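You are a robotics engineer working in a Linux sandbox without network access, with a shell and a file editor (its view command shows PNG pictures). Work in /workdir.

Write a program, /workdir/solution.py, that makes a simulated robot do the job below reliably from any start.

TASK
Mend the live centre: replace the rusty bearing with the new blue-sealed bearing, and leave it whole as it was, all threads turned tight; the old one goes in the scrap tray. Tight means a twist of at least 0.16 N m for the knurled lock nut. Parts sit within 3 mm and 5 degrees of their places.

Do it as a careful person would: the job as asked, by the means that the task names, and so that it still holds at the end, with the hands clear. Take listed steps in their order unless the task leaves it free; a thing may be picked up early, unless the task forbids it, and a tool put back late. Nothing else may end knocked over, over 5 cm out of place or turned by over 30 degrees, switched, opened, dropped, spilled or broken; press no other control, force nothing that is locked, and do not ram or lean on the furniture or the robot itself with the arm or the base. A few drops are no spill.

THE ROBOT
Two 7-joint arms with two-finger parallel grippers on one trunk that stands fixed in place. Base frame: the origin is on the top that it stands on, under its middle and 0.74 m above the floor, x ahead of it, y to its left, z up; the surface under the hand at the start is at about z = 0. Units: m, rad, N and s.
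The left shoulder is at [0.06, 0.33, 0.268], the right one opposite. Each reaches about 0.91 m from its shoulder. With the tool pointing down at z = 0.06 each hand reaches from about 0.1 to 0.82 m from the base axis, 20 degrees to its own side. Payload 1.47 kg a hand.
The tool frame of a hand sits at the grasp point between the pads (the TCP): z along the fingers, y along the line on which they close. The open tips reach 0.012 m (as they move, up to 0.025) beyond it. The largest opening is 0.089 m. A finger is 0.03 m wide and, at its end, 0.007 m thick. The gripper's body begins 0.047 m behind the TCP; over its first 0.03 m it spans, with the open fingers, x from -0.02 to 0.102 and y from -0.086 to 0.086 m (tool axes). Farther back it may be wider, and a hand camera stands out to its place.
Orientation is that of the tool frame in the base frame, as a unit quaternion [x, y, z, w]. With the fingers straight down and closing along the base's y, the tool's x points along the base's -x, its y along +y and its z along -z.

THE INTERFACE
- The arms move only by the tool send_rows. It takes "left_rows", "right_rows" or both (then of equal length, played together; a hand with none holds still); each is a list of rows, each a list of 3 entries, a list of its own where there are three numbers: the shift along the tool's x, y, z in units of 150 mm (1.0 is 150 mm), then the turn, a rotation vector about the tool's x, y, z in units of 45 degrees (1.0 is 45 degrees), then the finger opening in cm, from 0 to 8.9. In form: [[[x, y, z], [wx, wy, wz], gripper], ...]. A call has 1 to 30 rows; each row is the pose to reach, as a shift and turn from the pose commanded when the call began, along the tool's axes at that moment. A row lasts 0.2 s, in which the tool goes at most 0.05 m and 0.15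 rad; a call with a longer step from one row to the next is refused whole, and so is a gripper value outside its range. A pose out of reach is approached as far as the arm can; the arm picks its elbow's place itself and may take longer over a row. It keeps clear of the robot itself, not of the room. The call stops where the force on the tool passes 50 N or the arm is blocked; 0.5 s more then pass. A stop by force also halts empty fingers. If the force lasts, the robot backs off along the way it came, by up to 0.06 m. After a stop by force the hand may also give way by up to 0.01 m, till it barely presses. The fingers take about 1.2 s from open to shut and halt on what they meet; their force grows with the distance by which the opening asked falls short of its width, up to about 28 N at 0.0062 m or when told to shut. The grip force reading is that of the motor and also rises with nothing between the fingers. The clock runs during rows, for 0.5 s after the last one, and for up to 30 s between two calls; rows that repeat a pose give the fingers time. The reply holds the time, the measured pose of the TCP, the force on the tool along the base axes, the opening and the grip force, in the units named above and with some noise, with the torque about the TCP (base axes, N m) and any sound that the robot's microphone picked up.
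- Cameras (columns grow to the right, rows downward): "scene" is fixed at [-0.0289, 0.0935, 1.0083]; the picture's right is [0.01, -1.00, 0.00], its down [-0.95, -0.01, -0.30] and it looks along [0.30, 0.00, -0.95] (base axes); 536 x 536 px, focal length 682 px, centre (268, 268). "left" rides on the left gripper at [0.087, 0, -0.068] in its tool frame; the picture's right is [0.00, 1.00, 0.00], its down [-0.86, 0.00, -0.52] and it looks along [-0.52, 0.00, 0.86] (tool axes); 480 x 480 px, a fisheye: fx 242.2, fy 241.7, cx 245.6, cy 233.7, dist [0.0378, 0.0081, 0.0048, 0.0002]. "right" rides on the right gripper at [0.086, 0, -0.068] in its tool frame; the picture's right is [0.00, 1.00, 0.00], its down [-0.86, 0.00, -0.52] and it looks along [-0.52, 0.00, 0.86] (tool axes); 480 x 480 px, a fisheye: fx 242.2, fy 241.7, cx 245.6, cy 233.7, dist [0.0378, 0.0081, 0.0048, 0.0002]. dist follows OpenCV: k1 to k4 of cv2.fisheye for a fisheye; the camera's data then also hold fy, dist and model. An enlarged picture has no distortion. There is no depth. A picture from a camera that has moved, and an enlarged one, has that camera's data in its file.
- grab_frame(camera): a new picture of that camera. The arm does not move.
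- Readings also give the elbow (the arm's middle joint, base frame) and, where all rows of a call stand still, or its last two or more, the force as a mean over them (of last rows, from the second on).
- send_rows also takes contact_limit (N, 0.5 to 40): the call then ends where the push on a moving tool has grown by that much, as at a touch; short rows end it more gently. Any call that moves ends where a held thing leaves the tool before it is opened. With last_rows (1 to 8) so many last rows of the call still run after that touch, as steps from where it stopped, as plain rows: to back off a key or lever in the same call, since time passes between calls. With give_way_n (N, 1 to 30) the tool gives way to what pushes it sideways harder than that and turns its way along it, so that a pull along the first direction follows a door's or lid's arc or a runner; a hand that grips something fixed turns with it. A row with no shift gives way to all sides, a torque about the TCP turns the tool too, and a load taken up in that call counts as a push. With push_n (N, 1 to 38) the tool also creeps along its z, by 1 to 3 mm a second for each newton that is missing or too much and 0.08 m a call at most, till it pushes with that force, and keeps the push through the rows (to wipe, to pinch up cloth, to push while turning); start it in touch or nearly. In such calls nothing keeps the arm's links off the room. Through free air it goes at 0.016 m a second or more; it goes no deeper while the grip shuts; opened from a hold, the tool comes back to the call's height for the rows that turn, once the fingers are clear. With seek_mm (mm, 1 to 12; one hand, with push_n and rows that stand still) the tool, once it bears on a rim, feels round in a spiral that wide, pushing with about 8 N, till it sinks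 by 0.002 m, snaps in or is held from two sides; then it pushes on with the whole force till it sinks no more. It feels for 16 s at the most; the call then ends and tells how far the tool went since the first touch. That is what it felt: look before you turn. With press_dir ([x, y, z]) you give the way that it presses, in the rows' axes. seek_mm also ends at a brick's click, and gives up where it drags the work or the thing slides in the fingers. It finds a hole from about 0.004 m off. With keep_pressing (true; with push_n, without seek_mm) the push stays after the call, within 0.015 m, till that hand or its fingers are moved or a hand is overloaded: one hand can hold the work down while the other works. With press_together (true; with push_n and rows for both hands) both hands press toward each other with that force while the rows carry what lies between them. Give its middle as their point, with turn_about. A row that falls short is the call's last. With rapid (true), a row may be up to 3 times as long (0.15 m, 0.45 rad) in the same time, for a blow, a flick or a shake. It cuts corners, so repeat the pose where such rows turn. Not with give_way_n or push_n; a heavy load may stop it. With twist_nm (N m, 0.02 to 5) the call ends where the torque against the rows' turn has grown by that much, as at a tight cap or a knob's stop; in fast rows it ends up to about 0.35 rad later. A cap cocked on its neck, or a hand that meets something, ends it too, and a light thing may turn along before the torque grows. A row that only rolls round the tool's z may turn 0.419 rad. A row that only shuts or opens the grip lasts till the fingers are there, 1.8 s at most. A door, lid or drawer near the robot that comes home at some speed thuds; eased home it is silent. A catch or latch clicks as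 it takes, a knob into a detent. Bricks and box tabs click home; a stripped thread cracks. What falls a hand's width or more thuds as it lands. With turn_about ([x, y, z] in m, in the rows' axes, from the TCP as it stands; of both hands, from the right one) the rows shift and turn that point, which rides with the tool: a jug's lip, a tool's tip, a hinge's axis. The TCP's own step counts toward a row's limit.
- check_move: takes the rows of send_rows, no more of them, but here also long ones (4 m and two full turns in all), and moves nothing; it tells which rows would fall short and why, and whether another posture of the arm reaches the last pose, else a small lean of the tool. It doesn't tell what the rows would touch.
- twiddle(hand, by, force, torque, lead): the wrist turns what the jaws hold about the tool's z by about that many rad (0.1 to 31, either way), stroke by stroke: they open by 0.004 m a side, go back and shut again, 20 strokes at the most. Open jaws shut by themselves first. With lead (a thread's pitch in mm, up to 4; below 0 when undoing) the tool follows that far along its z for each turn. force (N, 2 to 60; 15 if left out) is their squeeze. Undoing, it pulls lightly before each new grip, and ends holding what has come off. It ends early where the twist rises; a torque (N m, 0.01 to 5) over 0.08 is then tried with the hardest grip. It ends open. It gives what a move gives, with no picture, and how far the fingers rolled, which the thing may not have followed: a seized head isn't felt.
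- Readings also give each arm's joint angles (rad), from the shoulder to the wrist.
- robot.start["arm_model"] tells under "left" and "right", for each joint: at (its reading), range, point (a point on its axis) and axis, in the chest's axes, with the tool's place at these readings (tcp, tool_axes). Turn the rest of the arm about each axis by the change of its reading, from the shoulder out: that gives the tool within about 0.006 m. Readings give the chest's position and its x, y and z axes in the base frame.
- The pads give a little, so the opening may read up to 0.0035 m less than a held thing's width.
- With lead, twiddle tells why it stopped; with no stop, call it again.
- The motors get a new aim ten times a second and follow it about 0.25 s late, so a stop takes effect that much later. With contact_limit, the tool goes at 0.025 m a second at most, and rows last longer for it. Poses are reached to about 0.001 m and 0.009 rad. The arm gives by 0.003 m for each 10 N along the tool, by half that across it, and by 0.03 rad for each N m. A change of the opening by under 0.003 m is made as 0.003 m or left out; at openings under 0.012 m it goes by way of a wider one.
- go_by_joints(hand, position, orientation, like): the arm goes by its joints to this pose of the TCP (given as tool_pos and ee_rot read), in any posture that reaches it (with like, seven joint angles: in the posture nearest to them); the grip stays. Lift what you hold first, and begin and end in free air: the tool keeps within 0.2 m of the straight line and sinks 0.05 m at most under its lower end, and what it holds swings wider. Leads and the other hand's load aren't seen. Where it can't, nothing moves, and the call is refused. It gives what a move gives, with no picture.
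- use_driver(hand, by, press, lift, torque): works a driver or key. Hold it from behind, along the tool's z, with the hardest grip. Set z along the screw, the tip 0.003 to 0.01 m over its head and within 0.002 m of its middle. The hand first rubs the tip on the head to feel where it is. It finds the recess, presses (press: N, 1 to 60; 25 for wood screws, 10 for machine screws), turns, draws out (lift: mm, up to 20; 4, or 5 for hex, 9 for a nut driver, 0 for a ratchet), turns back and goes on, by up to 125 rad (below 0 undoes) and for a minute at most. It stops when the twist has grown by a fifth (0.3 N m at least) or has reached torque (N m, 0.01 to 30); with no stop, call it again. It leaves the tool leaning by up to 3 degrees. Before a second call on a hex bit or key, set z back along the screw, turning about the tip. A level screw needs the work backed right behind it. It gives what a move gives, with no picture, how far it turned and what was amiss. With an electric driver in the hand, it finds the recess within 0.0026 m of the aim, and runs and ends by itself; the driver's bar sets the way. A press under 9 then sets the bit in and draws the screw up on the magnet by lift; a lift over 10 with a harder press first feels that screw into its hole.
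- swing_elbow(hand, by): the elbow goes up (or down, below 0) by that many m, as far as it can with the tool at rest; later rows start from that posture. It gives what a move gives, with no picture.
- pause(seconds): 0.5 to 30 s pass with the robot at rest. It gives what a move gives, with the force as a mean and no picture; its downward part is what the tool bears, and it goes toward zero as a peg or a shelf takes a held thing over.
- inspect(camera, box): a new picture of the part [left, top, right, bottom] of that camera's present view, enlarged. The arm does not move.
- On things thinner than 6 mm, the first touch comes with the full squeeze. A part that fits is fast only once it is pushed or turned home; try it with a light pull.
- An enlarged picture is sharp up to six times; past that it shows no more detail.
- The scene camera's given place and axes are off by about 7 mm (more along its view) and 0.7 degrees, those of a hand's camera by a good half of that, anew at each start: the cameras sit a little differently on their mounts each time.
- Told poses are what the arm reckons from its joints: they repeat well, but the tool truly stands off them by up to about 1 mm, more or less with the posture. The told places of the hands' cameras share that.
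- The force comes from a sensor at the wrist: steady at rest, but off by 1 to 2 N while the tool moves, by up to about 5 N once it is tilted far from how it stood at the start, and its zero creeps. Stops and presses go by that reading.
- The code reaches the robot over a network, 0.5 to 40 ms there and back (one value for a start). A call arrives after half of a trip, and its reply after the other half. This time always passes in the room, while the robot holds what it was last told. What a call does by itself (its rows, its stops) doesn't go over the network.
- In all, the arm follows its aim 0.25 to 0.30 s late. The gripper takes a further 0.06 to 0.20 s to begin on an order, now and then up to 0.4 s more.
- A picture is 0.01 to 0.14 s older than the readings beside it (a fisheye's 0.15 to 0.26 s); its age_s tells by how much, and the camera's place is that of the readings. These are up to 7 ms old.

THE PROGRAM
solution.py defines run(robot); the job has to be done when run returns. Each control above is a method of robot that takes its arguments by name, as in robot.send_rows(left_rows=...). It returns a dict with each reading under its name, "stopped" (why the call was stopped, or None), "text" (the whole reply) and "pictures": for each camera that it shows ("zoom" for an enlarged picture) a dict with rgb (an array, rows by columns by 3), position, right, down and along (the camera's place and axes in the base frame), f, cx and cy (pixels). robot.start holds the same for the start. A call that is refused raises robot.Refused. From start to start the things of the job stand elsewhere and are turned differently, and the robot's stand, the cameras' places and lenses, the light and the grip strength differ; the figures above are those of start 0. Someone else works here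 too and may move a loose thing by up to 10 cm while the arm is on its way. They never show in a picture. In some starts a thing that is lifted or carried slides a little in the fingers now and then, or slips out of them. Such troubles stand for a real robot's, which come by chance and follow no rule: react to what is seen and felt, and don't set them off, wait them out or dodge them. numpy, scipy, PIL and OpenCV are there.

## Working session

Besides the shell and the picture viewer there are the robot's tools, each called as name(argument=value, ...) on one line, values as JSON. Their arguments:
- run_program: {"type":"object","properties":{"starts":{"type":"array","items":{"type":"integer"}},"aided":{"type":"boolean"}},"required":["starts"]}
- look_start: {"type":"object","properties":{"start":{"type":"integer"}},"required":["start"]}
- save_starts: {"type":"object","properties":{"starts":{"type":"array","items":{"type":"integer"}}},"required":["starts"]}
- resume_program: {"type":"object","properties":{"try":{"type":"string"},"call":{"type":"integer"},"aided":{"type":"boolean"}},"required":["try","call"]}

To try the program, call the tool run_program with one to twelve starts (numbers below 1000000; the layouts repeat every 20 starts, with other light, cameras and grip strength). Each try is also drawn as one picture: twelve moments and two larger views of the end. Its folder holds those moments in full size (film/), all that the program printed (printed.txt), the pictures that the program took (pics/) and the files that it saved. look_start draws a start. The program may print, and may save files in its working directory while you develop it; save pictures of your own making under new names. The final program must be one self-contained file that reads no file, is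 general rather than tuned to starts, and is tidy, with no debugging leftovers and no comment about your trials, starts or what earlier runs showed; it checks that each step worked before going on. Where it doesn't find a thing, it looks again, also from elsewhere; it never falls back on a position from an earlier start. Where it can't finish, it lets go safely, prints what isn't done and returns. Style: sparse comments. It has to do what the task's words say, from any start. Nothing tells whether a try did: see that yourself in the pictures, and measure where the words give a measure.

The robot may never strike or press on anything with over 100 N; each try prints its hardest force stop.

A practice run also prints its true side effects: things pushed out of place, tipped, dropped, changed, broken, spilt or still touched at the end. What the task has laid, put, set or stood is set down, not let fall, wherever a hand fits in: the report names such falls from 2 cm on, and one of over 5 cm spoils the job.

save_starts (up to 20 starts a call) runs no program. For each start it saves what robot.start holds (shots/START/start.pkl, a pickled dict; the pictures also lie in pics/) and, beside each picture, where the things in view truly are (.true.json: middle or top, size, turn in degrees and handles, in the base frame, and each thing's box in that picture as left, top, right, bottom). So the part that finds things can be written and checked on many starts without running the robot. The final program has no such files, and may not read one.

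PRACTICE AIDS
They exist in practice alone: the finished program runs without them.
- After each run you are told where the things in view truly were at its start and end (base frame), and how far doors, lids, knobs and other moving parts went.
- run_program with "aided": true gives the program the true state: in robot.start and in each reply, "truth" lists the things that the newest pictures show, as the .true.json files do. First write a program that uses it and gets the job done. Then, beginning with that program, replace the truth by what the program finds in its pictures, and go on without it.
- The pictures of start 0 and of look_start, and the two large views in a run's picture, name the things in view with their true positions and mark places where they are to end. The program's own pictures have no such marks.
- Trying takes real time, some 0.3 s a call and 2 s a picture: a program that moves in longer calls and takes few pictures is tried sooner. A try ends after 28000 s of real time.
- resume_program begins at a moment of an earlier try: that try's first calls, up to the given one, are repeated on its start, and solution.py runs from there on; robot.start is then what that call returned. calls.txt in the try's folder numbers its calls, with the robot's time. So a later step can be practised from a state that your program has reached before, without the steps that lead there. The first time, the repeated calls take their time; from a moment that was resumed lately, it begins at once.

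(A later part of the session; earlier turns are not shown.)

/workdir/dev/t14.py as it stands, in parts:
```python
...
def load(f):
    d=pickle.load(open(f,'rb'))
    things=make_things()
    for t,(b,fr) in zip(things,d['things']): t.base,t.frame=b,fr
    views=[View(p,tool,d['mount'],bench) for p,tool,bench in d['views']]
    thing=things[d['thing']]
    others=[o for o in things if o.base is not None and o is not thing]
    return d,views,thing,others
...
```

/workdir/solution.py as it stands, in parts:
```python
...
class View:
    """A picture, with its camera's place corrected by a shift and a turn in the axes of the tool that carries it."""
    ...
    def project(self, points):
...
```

View /tmp/m.png

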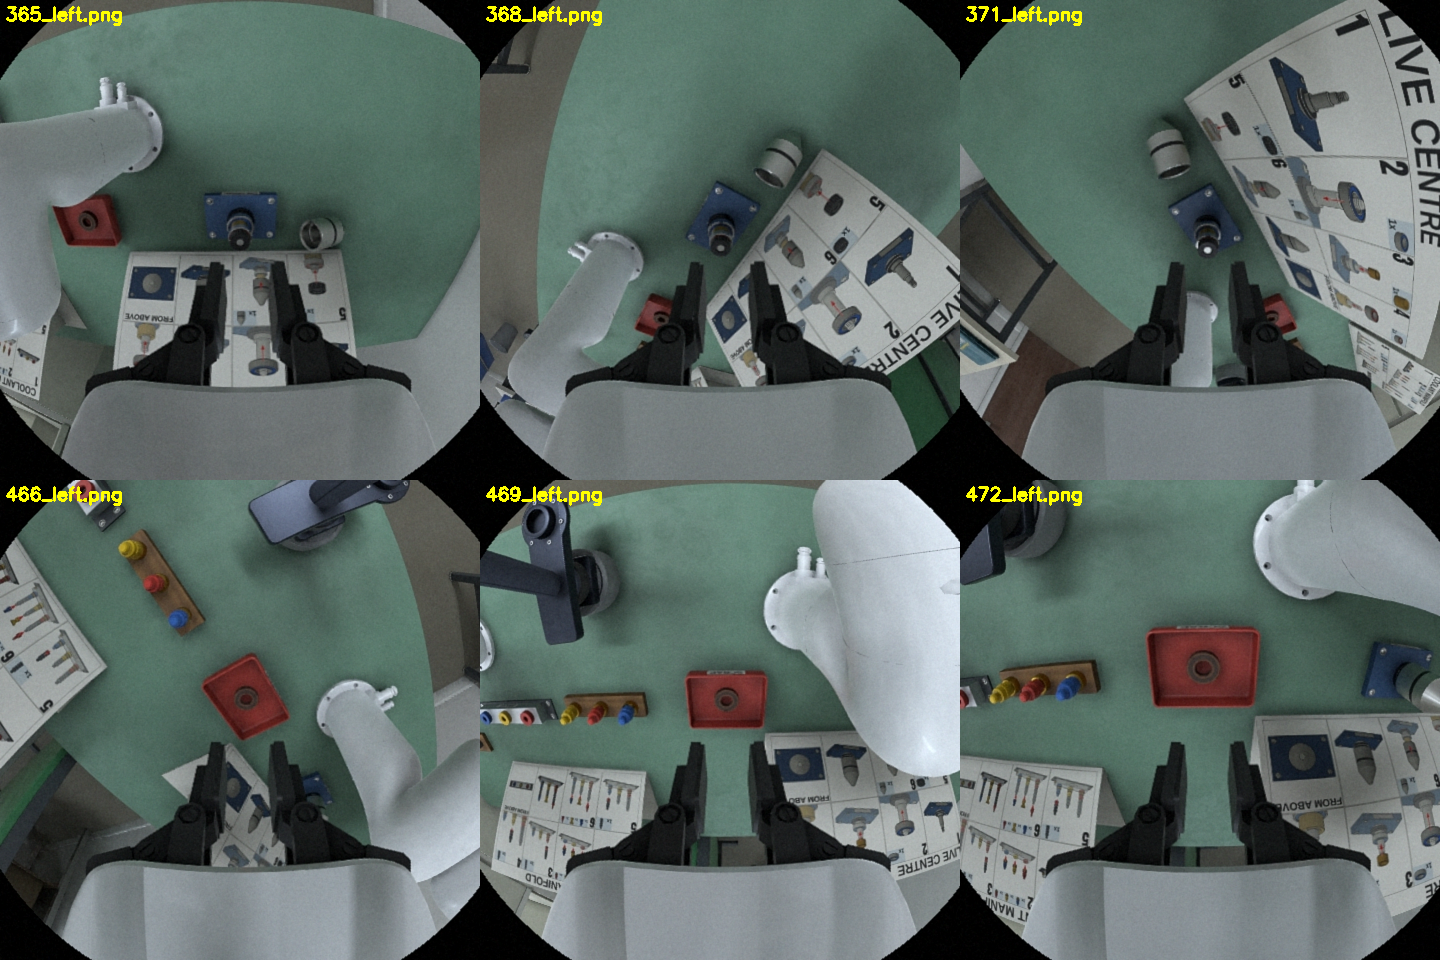

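run_program(starts=[481,482,484,486,487,488,490,493,495,497,499,534])

```text
start 481: the program ran to its end; ended at 717 s after 428 calls; force stops 0; side effects: none; picture: runs/062_start481/film.png
truly, at the start (base frame, m): blue-sealed bearing middle [0.122, 0.196, 0.006], turned -32.0 degrees; cone head middle [0.26, 0.16, 0.076], turned -90.0 degrees; centre scrap top [0.26, -0.14, 0.004], turned -90.0 degrees; leaflet middle [0.501, 0.111, 0.133], turned -85.0 degrees; scrap tray middle [0.26, -0.14, 0.014], turned -90.0 degrees
truly, at the end (base frame, m): blue-sealed bearing middle [0.26, 0.16, 0.042], turned -79.0 degrees; cone head middle [0.26, 0.16, 0.076], turned 90.0 degrees; rusty bearing middle [0.26, -0.14, 0.01], turned -45.0 degrees; centre scrap top [0.26, -0.14, 0.004], turned -90.0 degrees; scrap tray middle [0.26, -0.14, 0.014], turned -90.0 degrees; blue valve middle [0.27, -0.31, 0.038], turned -90.0 degrees; red valve middle [0.27, -0.37, 0.038], turned -90.0 degrees; valve block middle [0.27, -0.37, 0.008], turned -90.0 degrees; yellow valve middle [0.27, -0.43, 0.038], turned -90.0 degrees; leaflet middle [0.501, 0.111, 0.133], turned -85.0 degrees
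Trying again: the blue bearing has slipped out.
The lock nut has taken 0.43 N m.
The live centre is mended.

start 482: the program ran to its end; ended at 691 s after 413 calls; force stops 0; side effects: none; picture: runs/062_start482/film.png
truly, at the start (base frame, m): blue-sealed bearing middle [0.15, 0.621, 0.006], turned 136.0 degrees; cone head middle [0.21, 0.51, 0.076], turned -90.0 degrees; centre scrap top [0.21, 0.21, 0.004], turned -90.0 degrees; leaflet middle [0.489, -0.18, 0.133], turned -90.0 degrees; red valve middle [0.22, -0.02, 0.038], turned -90.0 degrees; blue valve middle [0.22, 0.04, 0.038], turned -90.0 degrees; yellow valve middle [0.22, -0.08, 0.038], turned -90.0 degrees; valve block middle [0.22, -0.02, 0.008], turned -90.0 degrees; scrap tray middle [0.21, 0.21, 0.014], turned -90.0 degrees
truly, at the end (base frame, m): cone head middle [0.211, 0.51, 0.076], turned -135.0 degrees; rusty bearing middle [0.211, 0.211, 0.01], turned -119.0 degrees; centre scrap top [0.21, 0.21, 0.004], turned -90.0 degrees; scrap tray middle [0.21, 0.21, 0.014], turned -90.0 degrees; blue valve middle [0.22, 0.04, 0.038], turned -90.0 degrees; leaflet middle [0.414, 0.388, 0.133], turned -100.0 degrees; red valve middle [0.22, -0.02, 0.038], turned -90.0 degrees; valve block middle [0.22, -0.02, 0.008], turned -90.0 degrees; yellow valve middle [0.22, -0.08, 0.038], turned -90.0 degrees; leaflet middle [0.489, -0.18, 0.133], turned -90.0 degrees
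Trying again: the lock nut has slipped out.
The lock nut has taken 0.35 N m.
The live centre is mended.

start 484: the program ran to its end; ended at 656 s after 355 calls; force stops 0; side effects: none; picture: runs/062_start484/film.png
truly, at the start (base frame, m): blue-sealed bearing middle [0.187, 0.207, 0.006], turned 82.0 degrees; cone head middle [0.26, 0.16, 0.076], turned -90.0 degrees; centre scrap top [0.26, -0.14, 0.004], turned -90.0 degrees; leaflet middle [0.547, 0.143, 0.133], turned -83.0 degrees; scrap tray middle [0.26, -0.14, 0.014], turned -90.0 degrees
truly, at the end (base frame, m): blue-sealed bearing middle [0.26, 0.16, 0.042], turned -122.0 degrees; cone head middle [0.261, 0.16, 0.076], turned -90.0 degrees; rusty bearing middle [0.259, -0.14, 0.01], turned -91.0 degrees; centre scrap top [0.26, -0.14, 0.004], turned -90.0 degrees; leaflet middle [0.547, 0.143, 0.133], turned -83.0 degrees; scrap tray middle [0.26, -0.14, 0.014], turned -90.0 degrees
The lock nut has taken 0.33 N m.
The live centre is mended.

start 486: the program ran to its end; ended at 596 s after 326 calls; force stops 0; side effects: none; picture: runs/062_start486/film.png
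truly, at the start (base frame, m): blue-sealed bearing middle [0.3, 0.215, 0.006], turned 130.0 degrees; cone head middle [0.21, 0.01, 0.076], turned -90.0 degrees; centre scrap top [0.21, -0.29, 0.004], turned -90.0 degrees; leaflet middle [0.532, 0.034, 0.133], turned -97.0 degrees; scrap tray middle [0.21, -0.29, 0.014], turned -90.0 degrees
truly, at the end (base frame, m): cone head middle [0.21, 0.01, 0.076], turned -158.0 degrees; rusty bearing middle [0.209, -0.281, 0.01], turned 22.0 degrees; centre scrap top [0.208, -0.285, 0.004], turned -90.0 degrees; leaflet middle [0.532, 0.034, 0.133], turned -97.0 degrees; scrap tray middle [0.208, -0.285, 0.014], turned -90.0 degrees; leaflet middle [0.489, -0.68, 0.133], turned -90.0 degrees
The lock nut has taken 0.35 N m.
The live centre is mended.

start 487: the program ran to its end; ended at 767 s after 437 calls; force stops 0; side effects: none; picture: runs/062_start487/film.png
truly, at the start (base frame, m): blue-sealed bearing middle [0.038, 0.796, 0.006], turned -71.0 degrees; cone head middle [0.21, 0.51, 0.076], turned -90.0 degrees; centre scrap top [0.21, 0.21, 0.004], turned -90.0 degrees; blue valve middle [0.22, 0.04, 0.038], turned -90.0 degrees; red valve middle [0.22, -0.02, 0.038], turned -90.0 degrees; leaflet middle [0.489, -0.18, 0.133], turned -90.0 degrees; yellow valve middle [0.22, -0.08, 0.038], turned -90.0 degrees; valve block middle [0.22, -0.02, 0.008], turned -90.0 degrees; scrap tray middle [0.21, 0.21, 0.014], turned -90.0 degrees
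truly, at the end (base frame, m): cone head middle [0.21, 0.509, 0.076], turned 153.0 degrees; rusty bearing middle [0.213, 0.206, 0.01], turned 104.0 degrees; centre scrap top [0.211, 0.209, 0.004], turned -90.0 degrees; scrap tray middle [0.211, 0.209, 0.014], turned -90.0 degrees; blue valve middle [0.22, 0.04, 0.038], turned -90.0 degrees; red valve middle [0.22, -0.02, 0.038], turned -90.0 degrees; valve block middle [0.22, -0.02, 0.008], turned -90.0 degrees; yellow valve middle [0.22, -0.08, 0.038], turned -90.0 degrees; leaflet middle [0.489, -0.18, 0.133], turned -90.0 degrees; leaflet middle [0.443, 0.559, 0.133], turned -98.0 degrees
The lock nut has taken 0.41 N m.
Trying again: the cone head has slipped out.
The live centre is mended.

start 488: the program ran to its end; ended at 605 s after 329 calls; force stops 0; side effects: none; picture: runs/062_start488/film.png
truly, at the start (base frame, m): blue-sealed bearing middle [0.163, 0.048, 0.006], turned -150.0 degrees; cone head middle [0.21, -0.09, 0.076], turned -90.0 degrees; centre scrap top [0.21, -0.39, 0.004], turned -90.0 degrees; leaflet middle [0.475, -0.079, 0.133], turned -106.0 degrees; blue valve middle [0.22, -0.56, 0.038], turned -90.0 degrees; scrap tray middle [0.21, -0.39, 0.014], turned -90.0 degrees; red valve middle [0.22, -0.62, 0.038], turned -90.0 degrees; valve block middle [0.22, -0.62, 0.008], turned -90.0 degrees; yellow valve middle [0.22, -0.68, 0.038], turned -90.0 degrees; leaflet middle [0.489, -0.78, 0.133], turned -90.0 degrees
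truly, at the end (base frame, m): blue-sealed bearing middle [0.21, -0.09, 0.042], turned -150.0 degrees; cone head middle [0.211, -0.09, 0.076], turned -134.0 degrees; rusty bearing middle [0.213, -0.391, 0.01], turned 105.0 degrees; centre scrap top [0.21, -0.39, 0.004], turned -90.0 degrees; leaflet middle [0.475, -0.079, 0.133], turned -106.0 degrees; scrap tray middle [0.21, -0.39, 0.014], turned -90.0 degrees
The lock nut has taken 0.34 N m.
The live centre is mended.

start 490: the program ran to its end; ended at 614 s after 333 calls; force stops 0; side effects: none; picture: runs/062_start490/film.png
truly, at the start (base frame, m): blue-sealed bearing middle [0.169, 0.684, 0.006], turned -178.0 degrees; cone head middle [0.21, 0.51, 0.076], turned -90.0 degrees; centre scrap top [0.21, 0.21, 0.004], turned -90.0 degrees; blue valve middle [0.22, 0.04, 0.038], turned -90.0 degrees; red valve middle [0.22, -0.02, 0.038], turned -90.0 degrees; leaflet middle [0.489, -0.18, 0.133], turned -90.0 degrees; yellow valve middle [0.22, -0.08, 0.038], turned -90.0 degrees; valve block middle [0.22, -0.02, 0.008], turned -90.0 degrees; scrap tray middle [0.21, 0.21, 0.014], turned -90.0 degrees
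truly, at the end (base frame, m): blue-sealed bearing middle [0.21, 0.51, 0.042], turned -134.0 degrees; brass spacer middle [0.21, 0.51, 0.057], turned 22.0 degrees; red-sealed bearing middle [0.21, 0.51, 0.072], turned -158.0 degrees; cone head middle [0.21, 0.51, 0.076], turned -113.0 degrees; knurled lock nut middle [0.21, 0.51, 0.084], turned 7.0 degrees; rusty bearing middle [0.21, 0.209, 0.01], turned 111.0 degrees; centre scrap top [0.21, 0.209, 0.004], turned -90.0 degrees; leaflet middle [0.406, 0.448, 0.133], turned -82.0 degrees; scrap tray middle [0.21, 0.209, 0.014], turned -90.0 degrees; leaflet middle [0.489, -0.18, 0.133], turned -90.0 degrees
The lock nut has taken 0.46 N m.
The live centre is mended.

start 493: the program ran to its end; ended at 588 s after 321 calls; force stops 0; side effects: none; picture: runs/062_start493/film.png
truly, at the start (base frame, m): blue-sealed bearing middle [0.335, 0.047, 0.006], turned -162.0 degrees; cone head middle [0.26, 0.16, 0.076], turned -90.0 degrees; centre scrap top [0.26, -0.14, 0.004], turned -90.0 degrees; leaflet middle [0.554, 0.171, 0.133], turned -99.0 degrees; scrap tray middle [0.26, -0.14, 0.014], turned -90.0 degrees; blue valve middle [0.27, -0.31, 0.038], turned -90.0 degrees
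truly, at the end (base frame, m): blue-sealed bearing middle [0.26, 0.16, 0.042], turned -163.0 degrees; brass spacer middle [0.26, 0.16, 0.057], turned -180.0 degrees; red-sealed bearing middle [0.26, 0.16, 0.072], turned -45.0 degrees; cone head middle [0.26, 0.16, 0.076], turned -157.0 degrees; knurled lock nut middle [0.26, 0.16, 0.084], turned -15.0 degrees; rusty bearing middle [0.259, -0.14, 0.01], turned -89.0 degrees; centre scrap top [0.26, -0.14, 0.004], turned -90.0 degrees; leaflet middle [0.554, 0.171, 0.133], turned -99.0 degrees; scrap tray middle [0.26, -0.14, 0.014], turned -90.0 degrees; leaflet middle [0.539, -0.53, 0.133], turned -90.0 degrees
The lock nut has taken 0.33 N m.
The live centre is mended.

start 495: the program ran to its end; ended at 657 s after 370 calls; force stops 0; side effects: none; picture: runs/062_start495/film.png
truly, at the start (base frame, m): blue-sealed bearing middle [0.075, 0.729, 0.006], turned -80.0 degrees; cone head middle [0.21, 0.51, 0.076], turned -90.0 degrees; centre scrap top [0.21, 0.21, 0.004], turned -90.0 degrees; blue valve middle [0.22, 0.04, 0.038], turned -90.0 degrees; red valve middle [0.22, -0.02, 0.038], turned -90.0 degrees; yellow valve middle [0.22, -0.08, 0.038], turned -90.0 degrees; valve block middle [0.22, -0.02, 0.008], turned -90.0 degrees; leaflet middle [0.489, -0.18, 0.133], turned -90.0 degrees; scrap tray middle [0.21, 0.21, 0.014], turned -90.0 degrees
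truly, at the end (base frame, m): cone head middle [0.21, 0.51, 0.076], turned -91.0 degrees; rusty bearing middle [0.212, 0.21, 0.01], turned -120.0 degrees; centre scrap top [0.21, 0.21, 0.004], turned -90.0 degrees; scrap tray middle [0.21, 0.21, 0.014], turned -90.0 degrees; blue valve middle [0.22, 0.04, 0.038], turned -90.0 degrees; leaflet middle [0.382, 0.425, 0.133], turned -89.0 degrees; red valve middle [0.22, -0.02, 0.038], turned -90.0 degrees; valve block middle [0.22, -0.02, 0.008], turned -90.0 degrees; yellow valve middle [0.22, -0.08, 0.038], turned -90.0 degrees; leaflet middle [0.489, -0.18, 0.133], turned -90.0 degrees
Trying again: the red bearing has slipped out.
The lock nut has taken 0.43 N m.
The live centre is mended.

start 497: the program ran to its end; ended at 733 s after 449 calls; force stops 0; side effects: none; picture: runs/062_start497/film.png
truly, at the start (base frame, m): blue-sealed bearing middle [0.049, 0.665, 0.006], turned -160.0 degrees; cone head middle [0.21, 0.51, 0.076], turned -90.0 degrees; centre scrap top [0.21, 0.21, 0.004], turned -90.0 degrees; blue valve middle [0.22, 0.04, 0.038], turned -90.0 degrees; red valve middle [0.22, -0.02, 0.038], turned -90.0 degrees; leaflet middle [0.489, -0.18, 0.133], turned -90.0 degrees; yellow valve middle [0.22, -0.08, 0.038], turned -90.0 degrees; valve block middle [0.22, -0.02, 0.008], turned -90.0 degrees; scrap tray middle [0.21, 0.21, 0.014], turned -90.0 degrees; leaflet middle [0.434, 0.437, 0.133], turned -78.0 degrees
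truly, at the end (base frame, m): cone head middle [0.21, 0.51, 0.076], turned -135.0 degrees; rusty bearing middle [0.209, 0.21, 0.01], turned 83.0 degrees; centre scrap top [0.21, 0.209, 0.004], turned -90.0 degrees; scrap tray middle [0.21, 0.209, 0.014], turned -90.0 degrees; blue valve middle [0.22, 0.04, 0.038], turned -90.0 degrees; red valve middle [0.22, -0.02, 0.038], turned -90.0 degrees; valve block middle [0.22, -0.02, 0.008], turned -90.0 degrees; leaflet middle [0.434, 0.437, 0.133], turned -78.0 degrees; yellow valve middle [0.22, -0.08, 0.038], turned -90.0 degrees; leaflet middle [0.489, -0.18, 0.133], turned -90.0 degrees
Trying again: the cone head has slipped out.
Trying again: the lock nut has slipped out.
The lock nut has taken 0.34 N m.
The live centre is mended.

start 499: the program ran to its end; ended at 600 s after 332 calls; force stops 0; side effects: none; picture: runs/062_start499/film.png
truly, at the start (base frame, m): blue-sealed bearing middle [0.201, 0.749, 0.006], turned 92.0 degrees; cone head middle [0.21, 0.51, 0.076], turned -90.0 degrees; centre scrap top [0.21, 0.21, 0.004], turned -90.0 degrees; blue valve middle [0.22, 0.04, 0.038], turned -90.0 degrees; red valve middle [0.22, -0.02, 0.038], turned -90.0 degrees; leaflet middle [0.489, -0.18, 0.133], turned -90.0 degrees; yellow valve middle [0.22, -0.08, 0.038], turned -90.0 degrees; valve block middle [0.22, -0.02, 0.008], turned -90.0 degrees; scrap tray middle [0.21, 0.21, 0.014], turned -90.0 degrees
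truly, at the end (base frame, m): blue-sealed bearing middle [0.21, 0.51, 0.042], turned 114.0 degrees; brass spacer middle [0.21, 0.51, 0.057], turned -136.0 degrees; red-sealed bearing middle [0.21, 0.51, 0.072], turned -159.0 degrees; cone head middle [0.21, 0.51, 0.076], turned -113.0 degrees; knurled lock nut middle [0.21, 0.51, 0.084], turned 103.0 degrees; rusty bearing middle [0.212, 0.205, 0.01], turned 67.0 degrees; centre scrap top [0.21, 0.21, 0.004], turned -90.0 degrees; leaflet middle [0.401, 0.532, 0.133], turned -100.0 degrees; scrap tray middle [0.21, 0.21, 0.014], turned -90.0 degrees; leaflet middle [0.489, -0.18, 0.133], turned -90.0 degrees
The lock nut has taken 0.34 N m.
The live centre is mended.

start 534: the program ran to its end; ended at 672 s after 366 calls; force stops 0; side effects: none; picture: runs/062_start534/film.png
truly, at the start (base frame, m): blue-sealed bearing middle [0.044, 0.141, 0.006], turned 24.0 degrees; cone head middle [0.141, -0.057, 0.076], turned -45.0 degrees; centre scrap top [0.354, -0.269, 0.004], turned -45.0 degrees; leaflet middle [0.355, 0.022, 0.133], turned -35.0 degrees; scrap tray middle [0.354, -0.269, 0.014], turned -45.0 degrees; blue valve middle [0.481, -0.382, 0.038], turned -45.0 degrees; red valve middle [0.523, -0.424, 0.038], turned -45.0 degrees; valve block middle [0.523, -0.424, 0.008], turned -45.0 degrees
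truly, at the end (base frame, m): cone head middle [0.141, -0.056, 0.076], turned 67.0 degrees; rusty bearing middle [0.353, -0.269, 0.01], turned 158.0 degrees; centre scrap top [0.354, -0.269, 0.004], turned -45.0 degrees; leaflet middle [0.355, 0.022, 0.133], turned -35.0 degrees; scrap tray middle [0.354, -0.269, 0.014], turned -45.0 degrees
The lock nut has taken 0.39 N m.
The live centre is mended.
```

```bash
cd /workdir; cat > /tmp/v.py <<'EOF'
import cv2,numpy as np,glob,json,re,sys
sys.path.insert(0,'/workdir')
from solution import View
PL={**{k:(0.26,0.16) for k in (0,1,3,4,11,13,16,18)},**{k:(0.21,0.51) for k in (2,7,9,10,15,17,19)},5:(0.21,0.01),6:(0.21,0.01),8:(0.21,-0.09),12:(0.21,-0.09),14:(0.141,-0.057)}
tiles=[]
for d in sorted(glob.glob('runs/06[12]_start*')):
    s=int(d.split('start')[1]); p=np.array([*PL[s%20],0.05])
    f=sorted(glob.glob(d+'/pics/*_left.png')+glob.glob(d+'/pics/*_right.png'),key=lambda k:int(k.split('/')[-1].split('_')[0]))
    n=[int(k.split('/')[-1].split('_')[0]) for k in f]
    gaps=[i for i in range(1,len(n)) if n[i]-n[i-1]>60]
    k=f[gaps[-1]]
    pic=json.load(open(k[:-3]+'json')); im=cv2.imread(k); pic['rgb']=im[...,::-1]
    v=View(pic); 
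    ax=p-v.eye; dist=np.linalg.norm(ax); ax/=dist; r=np.cross(ax,[0,0,1]); r/=np.linalg.norm(r); dn=np.cross(ax,r)
    u=np.linspace(-0.07,0.07,230); P=p+u[None,:,None]*r+u[:,None,None]*dn
    m=v.project(P).astype(np.float32)
    t=cv2.remap(im,m[...,0],m[...,1],cv2.INTER_CUBIC); t=cv2.convertScaleAbs(t,alpha=1.5)
    cv2.putText(t,f'{s} #{n[gaps[-1]]}',(3,14),0,0.5,(0,255,255),1); tiles.append(t)
cv2.imwrite('/tmp/m.png',np.vstack([np.hstack(tiles[i:i+6]) for i in range(0,24,6)]))
EOF
python3 /tmp/v.py
```

```text
(no output)
```

View /tmp/m.png

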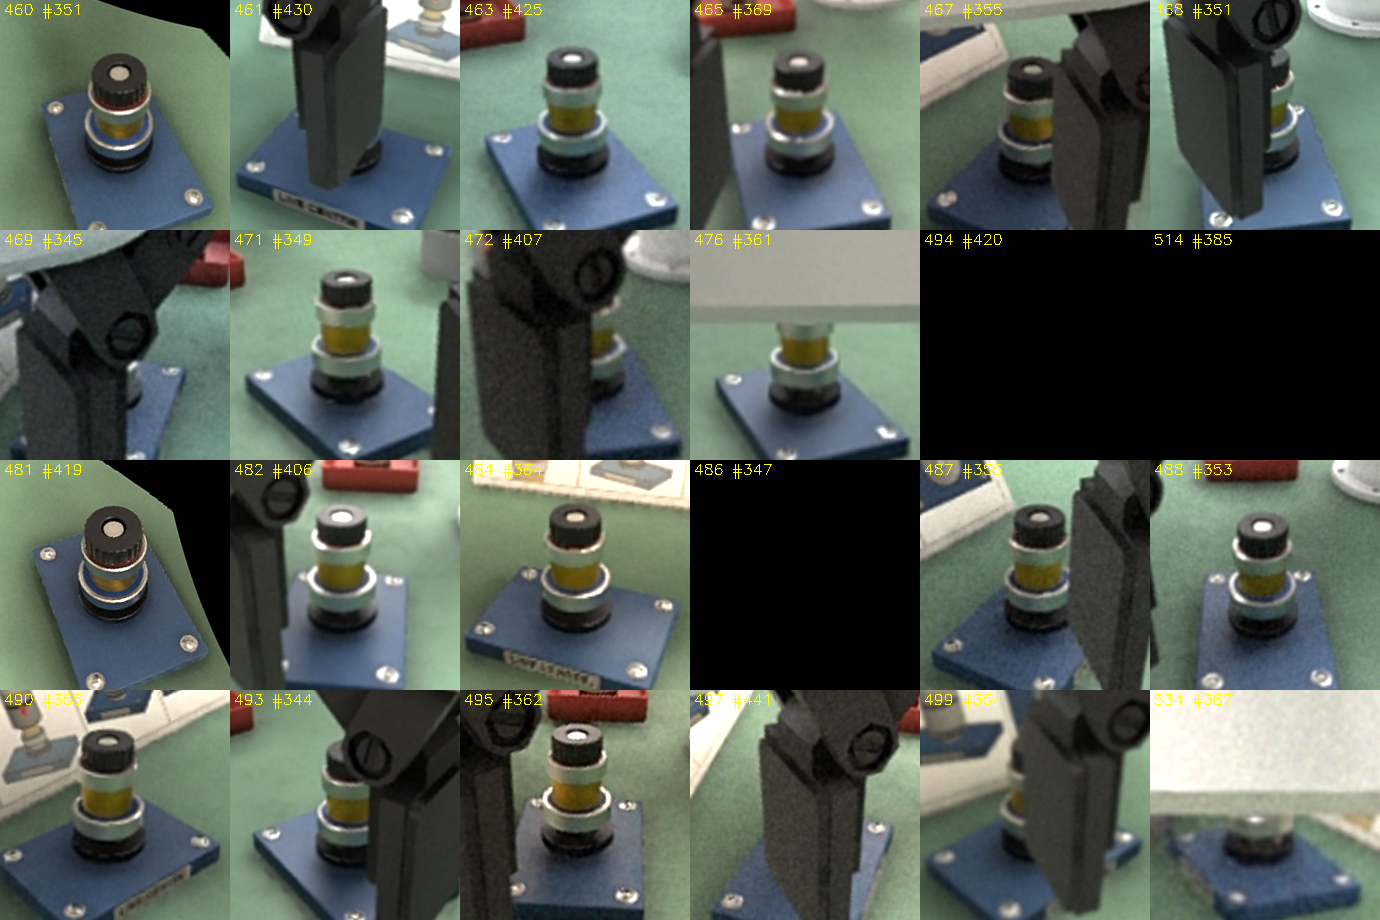

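```bash
cd /workdir; python3 -c "
import cv2,numpy as np,glob
rows=[]
for d in ('061_start461','062_start486','062_start497','061_start514','062_start534'):
    f=sorted(glob.glob(f'runs/{d}/film/*.png'))[-3:]
    col=[]
    for k in f:
        im=cv2.imread(k); h,w=im.shape[:2]; im=cv2.resize(im[:,(w-h)//2:(w+h)//2],(400,400),interpolation=cv2.INTER_AREA)
        cv2.putText(im,d[-3:]+' '+k.split('/')[-1],(5,20),0,0.6,(0,255,255),2); col.append(im)
    rows.append(np.vstack(col))
cv2.imwrite('/tmp/m.png',np.hstack(rows))
"
```

```text
(no output)
```

View /tmp/m.png

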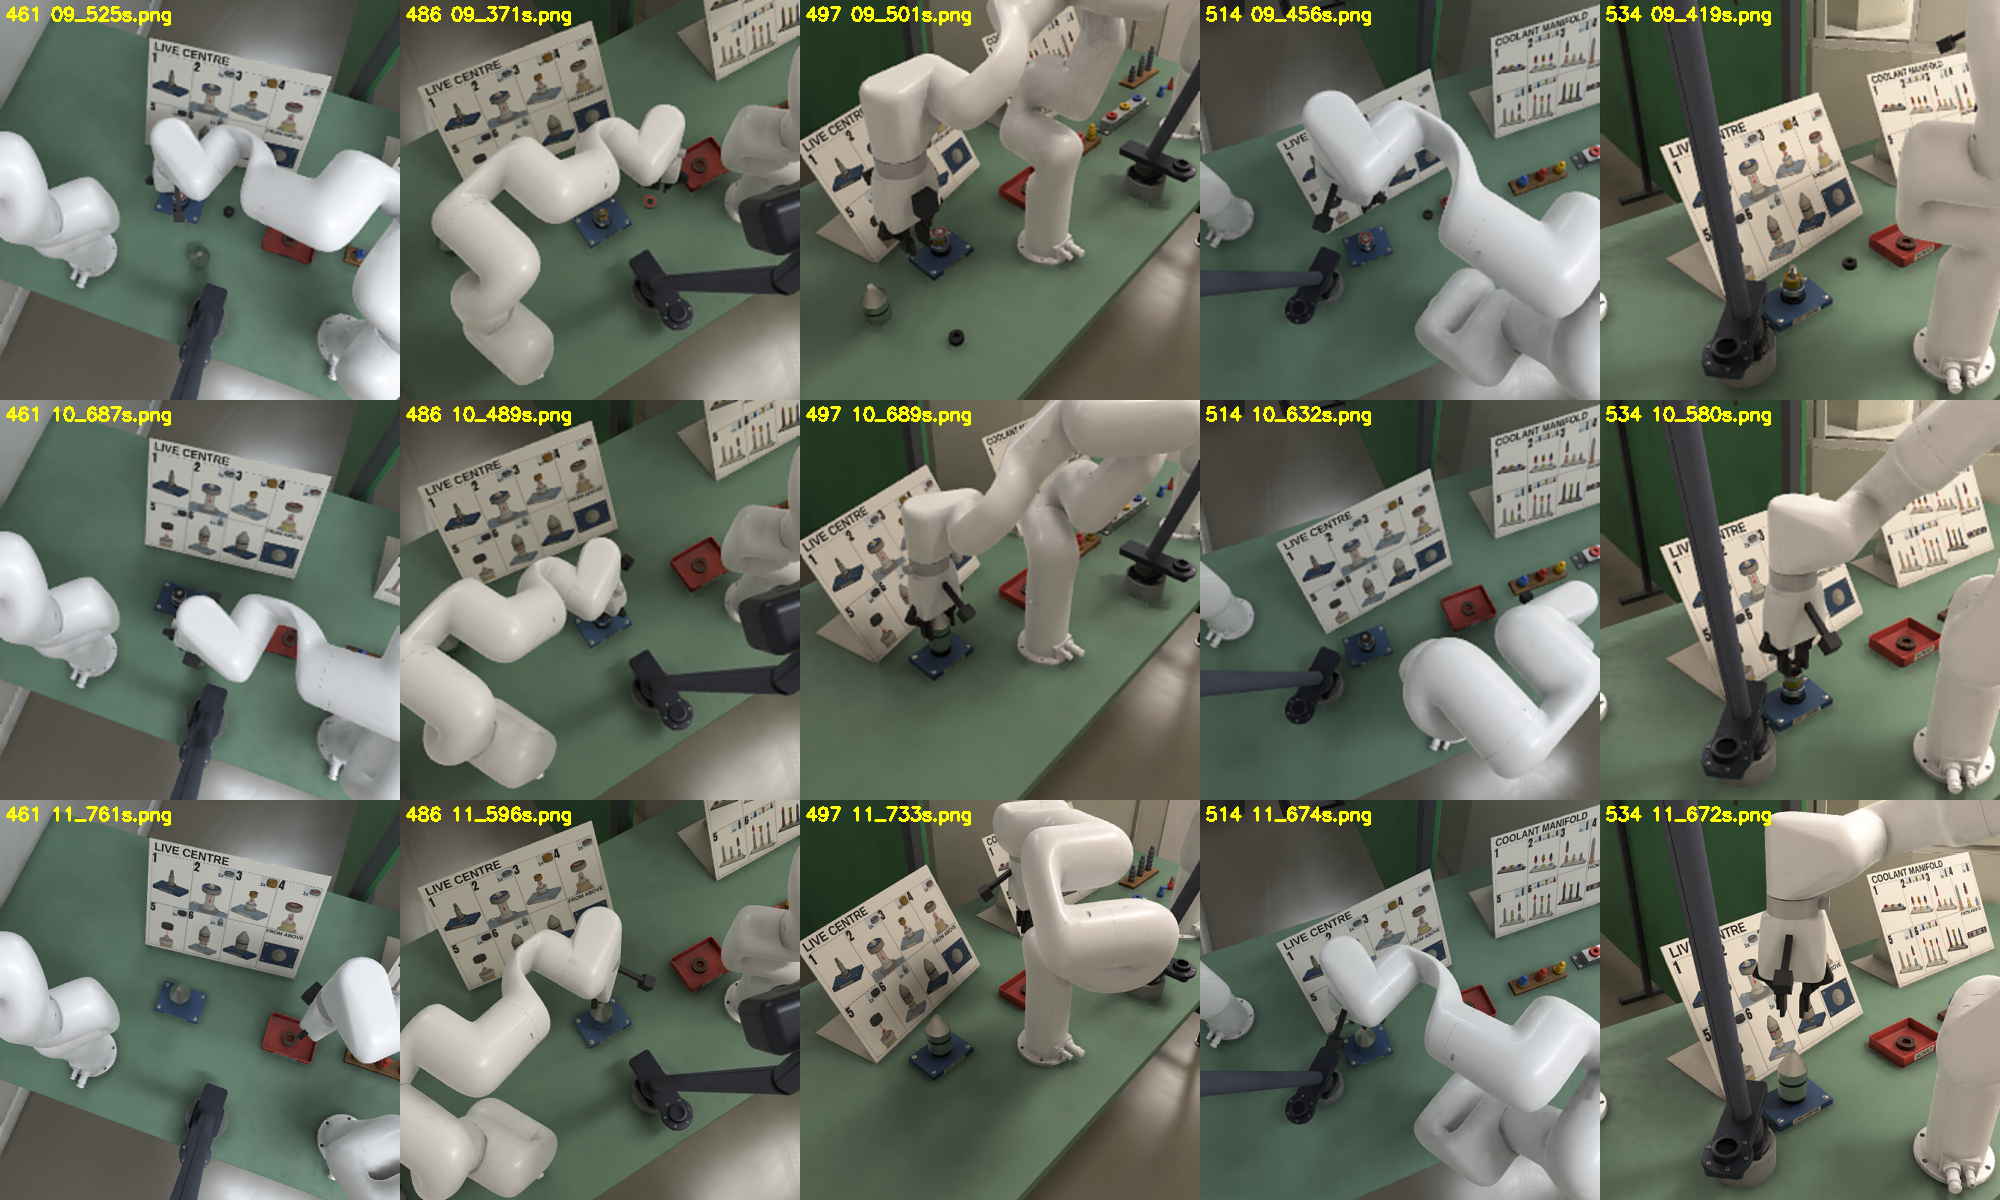

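run_program(starts=[500,501,504,505,506,509,512,515,518,527,554,574])

```text
start 500: the program ran to its end; ended at 681 s after 419 calls; force stops 0; side effects: none; picture: runs/063_start500/film.png
truly, at the start (base frame, m): blue-sealed bearing middle [0.338, 0.219, 0.006], turned 20.0 degrees; cone head middle [0.26, 0.16, 0.076], turned -90.0 degrees; centre scrap top [0.26, -0.14, 0.004], turned -90.0 degrees; leaflet middle [0.524, 0.22, 0.133], turned -93.0 degrees; scrap tray middle [0.26, -0.14, 0.014], turned -90.0 degrees
truly, at the end (base frame, m): cone head middle [0.261, 0.16, 0.076], turned -45.0 degrees; rusty bearing middle [0.261, -0.141, 0.01], turned 175.0 degrees; centre scrap top [0.26, -0.14, 0.004], turned -90.0 degrees; scrap tray middle [0.26, -0.14, 0.014], turned -90.0 degrees; blue valve middle [0.27, -0.31, 0.038], turned -90.0 degrees; red valve middle [0.27, -0.37, 0.038], turned -90.0 degrees; valve block middle [0.27, -0.37, 0.008], turned -90.0 degrees; yellow valve middle [0.27, -0.43, 0.038], turned -90.0 degrees; leaflet middle [0.539, -0.53, 0.133], turned -90.0 degrees; leaflet middle [0.524, 0.22, 0.133], turned -93.0 degrees
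Trying again: the spacer has slipped out.
The lock nut has taken 0.33 N m.
The live centre is mended.

start 501: the program ran to its end; ended at 694 s after 411 calls; force stops 0; side effects: none; picture: runs/063_start501/film.png
truly, at the start (base frame, m): blue-sealed bearing middle [0.122, 0.196, 0.006], turned -32.0 degrees; cone head middle [0.26, 0.16, 0.076], turned -90.0 degrees; centre scrap top [0.26, -0.14, 0.004], turned -90.0 degrees; leaflet middle [0.501, 0.111, 0.133], turned -85.0 degrees; scrap tray middle [0.26, -0.14, 0.014], turned -90.0 degrees
truly, at the end (base frame, m): blue-sealed bearing middle [0.26, 0.16, 0.042], turned 56.0 degrees; cone head middle [0.26, 0.159, 0.076], turned -45.0 degrees; rusty bearing middle [0.26, -0.14, 0.01], turned -45.0 degrees; centre scrap top [0.26, -0.14, 0.004], turned -90.0 degrees; scrap tray middle [0.26, -0.14, 0.014], turned -90.0 degrees; blue valve middle [0.27, -0.31, 0.038], turned -90.0 degrees; red valve middle [0.27, -0.37, 0.038], turned -90.0 degrees; valve block middle [0.27, -0.37, 0.008], turned -90.0 degrees; yellow valve middle [0.27, -0.43, 0.038], turned -90.0 degrees; leaflet middle [0.501, 0.111, 0.133], turned -85.0 degrees
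Trying again: the hand cannot get there.
The lock nut has taken 0.46 N m.
The live centre is mended.

start 504: the program ran to its end; ended at 715 s after 420 calls; force stops 0; side effects: none; picture: runs/063_start504/film.png
truly, at the start (base frame, m): blue-sealed bearing middle [0.187, 0.207, 0.006], turned 82.0 degrees; cone head middle [0.26, 0.16, 0.076], turned -90.0 degrees; centre scrap top [0.26, -0.14, 0.004], turned -90.0 degrees; leaflet middle [0.547, 0.143, 0.133], turned -83.0 degrees; scrap tray middle [0.26, -0.14, 0.014], turned -90.0 degrees
truly, at the end (base frame, m): blue-sealed bearing middle [0.26, 0.16, 0.042], turned -101.0 degrees; cone head middle [0.26, 0.16, 0.076], turned -21.0 degrees; rusty bearing middle [0.26, -0.14, 0.01], turned -112.0 degrees; centre scrap top [0.26, -0.14, 0.004], turned -90.0 degrees; scrap tray middle [0.26, -0.14, 0.014], turned -90.0 degrees; blue valve middle [0.27, -0.31, 0.038], turned -90.0 degrees; red valve middle [0.27, -0.37, 0.038], turned -90.0 degrees; valve block middle [0.27, -0.37, 0.008], turned -90.0 degrees; yellow valve middle [0.27, -0.43, 0.038], turned -90.0 degrees; leaflet middle [0.547, 0.143, 0.133], turned -83.0 degrees
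Trying again: the fingers met something on the way to the red bearing.
The lock nut has taken 0.33 N m.
The live centre is mended.

start 505: the program ran to its end; ended at 631 s after 342 calls; force stops 0; side effects: none; picture: runs/063_start505/film.png
truly, at the start (base frame, m): blue-sealed bearing middle [0.102, 0.205, 0.006], turned 125.0 degrees; cone head middle [0.21, 0.01, 0.076], turned -90.0 degrees; centre scrap top [0.21, -0.29, 0.004], turned -90.0 degrees; leaflet middle [0.508, 0.06, 0.133], turned -85.0 degrees; scrap tray middle [0.21, -0.29, 0.014], turned -90.0 degrees; blue valve middle [0.22, -0.46, 0.038], turned -90.0 degrees
truly, at the end (base frame, m): blue-sealed bearing middle [0.21, 0.01, 0.042], turned -168.0 degrees; cone head middle [0.21, 0.011, 0.076], turned -90.0 degrees; rusty bearing middle [0.213, -0.288, 0.01], turned -67.0 degrees; centre scrap top [0.21, -0.29, 0.004], turned -90.0 degrees; leaflet middle [0.508, 0.06, 0.133], turned -85.0 degrees; scrap tray middle [0.21, -0.29, 0.014], turned -90.0 degrees
The lock nut has taken 0.33 N m.
The live centre is mended.

start 506: the program ran to its end; ended at 595 s after 320 calls; force stops 0; side effects: none; picture: runs/063_start506/film.png
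truly, at the start (base frame, m): blue-sealed bearing middle [0.3, 0.215, 0.006], turned 130.0 degrees; cone head middle [0.21, 0.01, 0.076], turned -90.0 degrees; centre scrap top [0.21, -0.29, 0.004], turned -90.0 degrees; leaflet middle [0.532, 0.034, 0.133], turned -97.0 degrees; scrap tray middle [0.21, -0.29, 0.014], turned -90.0 degrees
truly, at the end (base frame, m): cone head middle [0.21, 0.011, 0.076], turned -23.0 degrees; rusty bearing middle [0.208, -0.285, 0.01], turned -1.0 degrees; centre scrap top [0.21, -0.284, 0.004], turned -90.0 degrees; leaflet middle [0.532, 0.034, 0.133], turned -97.0 degrees; scrap tray middle [0.21, -0.284, 0.014], turned -90.0 degrees; leaflet middle [0.489, -0.68, 0.133], turned -90.0 degrees
The lock nut has taken 0.33 N m.
The live centre is mended.

start 509: the program ran to its end; ended at 588 s after 321 calls; force stops 0; side effects: none; picture: runs/063_start509/film.png
truly, at the start (base frame, m): blue-sealed bearing middle [0.028, 0.704, 0.006], turned 102.0 degrees; cone head middle [0.21, 0.51, 0.076], turned -90.0 degrees; centre scrap top [0.21, 0.21, 0.004], turned -90.0 degrees; blue valve middle [0.22, 0.04, 0.038], turned -90.0 degrees; red valve middle [0.22, -0.02, 0.038], turned -90.0 degrees; yellow valve middle [0.22, -0.08, 0.038], turned -90.0 degrees; valve block middle [0.22, -0.02, 0.008], turned -90.0 degrees; leaflet middle [0.489, -0.18, 0.133], turned -90.0 degrees; scrap tray middle [0.21, 0.21, 0.014], turned -90.0 degrees
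truly, at the end (base frame, m): cone head middle [0.21, 0.51, 0.076], turned -135.0 degrees; rusty bearing middle [0.211, 0.21, 0.01], turned 112.0 degrees; centre scrap top [0.21, 0.209, 0.004], turned -90.0 degrees; leaflet middle [0.382, 0.495, 0.133], turned -90.0 degrees; scrap tray middle [0.21, 0.209, 0.014], turned -90.0 degrees; leaflet middle [0.489, -0.18, 0.133], turned -90.0 degrees
The lock nut has taken 0.40 N m.
The live centre is mended.

start 512: the program ran to its end; ended at 668 s after 408 calls; force stops 0; side effects: none; picture: runs/063_start512/film.png
truly, at the start (base frame, m): blue-sealed bearing middle [0.186, 0.07, 0.006], turned 159.0 degrees; cone head middle [0.21, -0.09, 0.076], turned -90.0 degrees; centre scrap top [0.21, -0.39, 0.004], turned -90.0 degrees; leaflet middle [0.474, -0.064, 0.133], turned -106.0 degrees; scrap tray middle [0.21, -0.39, 0.014], turned -90.0 degrees; blue valve middle [0.22, -0.56, 0.038], turned -90.0 degrees; red valve middle [0.22, -0.62, 0.038], turned -90.0 degrees
truly, at the end (base frame, m): blue-sealed bearing middle [0.21, -0.09, 0.042], turned 170.0 degrees; cone head middle [0.21, -0.09, 0.076], turned -158.0 degrees; rusty bearing middle [0.209, -0.389, 0.01], turned -92.0 degrees; centre scrap top [0.211, -0.391, 0.004], turned -90.0 degrees; scrap tray middle [0.211, -0.391, 0.014], turned -90.0 degrees; blue valve middle [0.22, -0.56, 0.038], turned -90.0 degrees; red valve middle [0.22, -0.62, 0.038], turned -90.0 degrees; valve block middle [0.22, -0.62, 0.008], turned -90.0 degrees; yellow valve middle [0.22, -0.68, 0.038], turned -90.0 degrees; leaflet middle [0.474, -0.064, 0.133], turned -106.0 degrees
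Trying again: the blue bearing has slipped out.
The lock nut has taken 0.33 N m.
The live centre is mended.

start 515: the program ran to its end; ended at 598 s after 331 calls; force stops 0; side effects: none; picture: runs/063_start515/film.png
truly, at the start (base frame, m): blue-sealed bearing middle [0.075, 0.729, 0.006], turned -80.0 degrees; cone head middle [0.21, 0.51, 0.076], turned -90.0 degrees; centre scrap top [0.21, 0.21, 0.004], turned -90.0 degrees; leaflet middle [0.489, -0.18, 0.133], turned -90.0 degrees; blue valve middle [0.22, 0.04, 0.038], turned -90.0 degrees; red valve middle [0.22, -0.02, 0.038], turned -90.0 degrees; yellow valve middle [0.22, -0.08, 0.038], turned -90.0 degrees; valve block middle [0.22, -0.02, 0.008], turned -90.0 degrees; scrap tray middle [0.21, 0.21, 0.014], turned -90.0 degrees
truly, at the end (base frame, m): blue-sealed bearing middle [0.21, 0.51, 0.042], turned 77.0 degrees; brass spacer middle [0.21, 0.51, 0.057], turned 67.0 degrees; red-sealed bearing middle [0.21, 0.51, 0.072], turned -158.0 degrees; cone head middle [0.211, 0.51, 0.076], turned 179.0 degrees; knurled lock nut middle [0.21, 0.51, 0.084], turned 7.0 degrees; rusty bearing middle [0.212, 0.211, 0.01], turned -113.0 degrees; centre scrap top [0.21, 0.21, 0.004], turned -90.0 degrees; leaflet middle [0.382, 0.425, 0.133], turned -89.0 degrees; scrap tray middle [0.21, 0.21, 0.014], turned -90.0 degrees; leaflet middle [0.489, -0.18, 0.133], turned -90.0 degrees
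The lock nut has taken 0.43 N m.
The live centre is mended.

start 518: the program ran to its end; ended at 779 s after 481 calls; force stops 0; side effects: none; picture: runs/063_start518/film.png
truly, at the start (base frame, m): blue-sealed bearing middle [0.23, 0.402, 0.006], turned 118.0 degrees; cone head middle [0.26, 0.16, 0.076], turned -90.0 degrees; centre scrap top [0.26, -0.14, 0.004], turned -90.0 degrees; leaflet middle [0.516, 0.045, 0.133], turned -89.0 degrees; scrap tray middle [0.26, -0.14, 0.014], turned -90.0 degrees
truly, at the end (base frame, m): cone head middle [0.26, 0.16, 0.076], turned 173.0 degrees; rusty bearing middle [0.259, -0.138, 0.01], turned -169.0 degrees; centre scrap top [0.261, -0.14, 0.004], turned -90.0 degrees; scrap tray middle [0.261, -0.14, 0.014], turned -90.0 degrees; blue valve middle [0.27, -0.31, 0.038], turned -90.0 degrees; red valve middle [0.27, -0.37, 0.038], turned -90.0 degrees; valve block middle [0.27, -0.37, 0.008], turned -90.0 degrees; leaflet middle [0.516, 0.045, 0.133], turned -89.0 degrees; yellow valve middle [0.27, -0.43, 0.038], turned -90.0 degrees
Trying again: the rusty bearing has slipped out.
Trying again: the blue bearing has slipped out.
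The lock nut has taken 0.36 N m.
The live centre is mended.

start 527: the program ran to its end; ended at 604 s after 326 calls; force stops 0; side effects: none; picture: runs/063_start527/film.png
truly, at the start (base frame, m): blue-sealed bearing middle [0.038, 0.796, 0.006], turned -71.0 degrees; cone head middle [0.21, 0.51, 0.076], turned -90.0 degrees; centre scrap top [0.21, 0.21, 0.004], turned -90.0 degrees; blue valve middle [0.22, 0.04, 0.038], turned -90.0 degrees; red valve middle [0.22, -0.02, 0.038], turned -90.0 degrees; leaflet middle [0.489, -0.18, 0.133], turned -90.0 degrees; yellow valve middle [0.22, -0.08, 0.038], turned -90.0 degrees; valve block middle [0.22, -0.02, 0.008], turned -90.0 degrees; scrap tray middle [0.21, 0.21, 0.014], turned -90.0 degrees; leaflet middle [0.443, 0.559, 0.133], turned -98.0 degrees
truly, at the end (base frame, m): blue-sealed bearing middle [0.21, 0.51, 0.042], turned -71.0 degrees; brass spacer middle [0.21, 0.509, 0.057], turned -68.0 degrees; red-sealed bearing middle [0.21, 0.51, 0.072], turned -112.0 degrees; cone head middle [0.211, 0.51, 0.076], turned -112.0 degrees; knurled lock nut middle [0.21, 0.51, 0.084], turned 61.0 degrees; rusty bearing middle [0.211, 0.211, 0.01], turned 158.0 degrees; centre scrap top [0.21, 0.21, 0.004], turned -90.0 degrees; leaflet middle [0.443, 0.559, 0.133], turned -98.0 degrees; scrap tray middle [0.21, 0.21, 0.014], turned -90.0 degrees; leaflet middle [0.489, -0.18, 0.133], turned -90.0 degrees
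The lock nut has taken 0.33 N m.
The live centre is mended.

start 554: the program ran to its end; ended at 666 s after 364 calls; force stops 0; side effects: none; picture: runs/063_start554/film.png
truly, at the start (base frame, m): blue-sealed bearing middle [0.044, 0.141, 0.006], turned 24.0 degrees; cone head middle [0.141, -0.057, 0.076], turned -45.0 degrees; centre scrap top [0.354, -0.269, 0.004], turned -45.0 degrees; leaflet middle [0.355, 0.022, 0.133], turned -35.0 degrees; blue valve middle [0.481, -0.382, 0.038], turned -45.0 degrees; red valve middle [0.523, -0.424, 0.038], turned -45.0 degrees; yellow valve middle [0.566, -0.466, 0.038], turned -45.0 degrees; valve block middle [0.523, -0.424, 0.008], turned -45.0 degrees; scrap tray middle [0.354, -0.269, 0.014], turned -45.0 degrees
truly, at the end (base frame, m): blue-sealed bearing middle [0.142, -0.056, 0.042], turned 121.0 degrees; cone head middle [0.142, -0.056, 0.076], turned -89.0 degrees; rusty bearing middle [0.353, -0.269, 0.01], turned -23.0 degrees; centre scrap top [0.354, -0.269, 0.004], turned -45.0 degrees; leaflet middle [0.355, 0.022, 0.133], turned -35.0 degrees; scrap tray middle [0.354, -0.269, 0.014], turned -45.0 degrees
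The lock nut has taken 0.44 N m.
The live centre is mended.

start 574: the program ran to its end; ended at 728 s after 377 calls; force stops 0; side effects: none; picture: runs/063_start574/film.png
truly, at the start (base frame, m): blue-sealed bearing middle [0.044, 0.141, 0.006], turned 24.0 degrees; cone head middle [0.141, -0.057, 0.076], turned -45.0 degrees; centre scrap top [0.354, -0.269, 0.004], turned -45.0 degrees; red valve middle [0.523, -0.424, 0.038], turned -45.0 degrees; blue valve middle [0.481, -0.382, 0.038], turned -45.0 degrees; yellow valve middle [0.566, -0.466, 0.038], turned -45.0 degrees; leaflet middle [0.355, 0.022, 0.133], turned -35.0 degrees; valve block middle [0.523, -0.424, 0.008], turned -45.0 degrees; scrap tray middle [0.354, -0.269, 0.014], turned -45.0 degrees
truly, at the end (base frame, m): blue-sealed bearing middle [0.142, -0.057, 0.042], turned -157.0 degrees; cone head middle [0.142, -0.057, 0.076], turned -44.0 degrees; rusty bearing middle [0.353, -0.27, 0.01], turned -45.0 degrees; centre scrap top [0.354, -0.269, 0.004], turned -45.0 degrees; leaflet middle [0.355, 0.022, 0.133], turned -35.0 degrees; scrap tray middle [0.354, -0.269, 0.014], turned -45.0 degrees
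The lock nut has taken 0.41 N m.
The live centre is mended.
```

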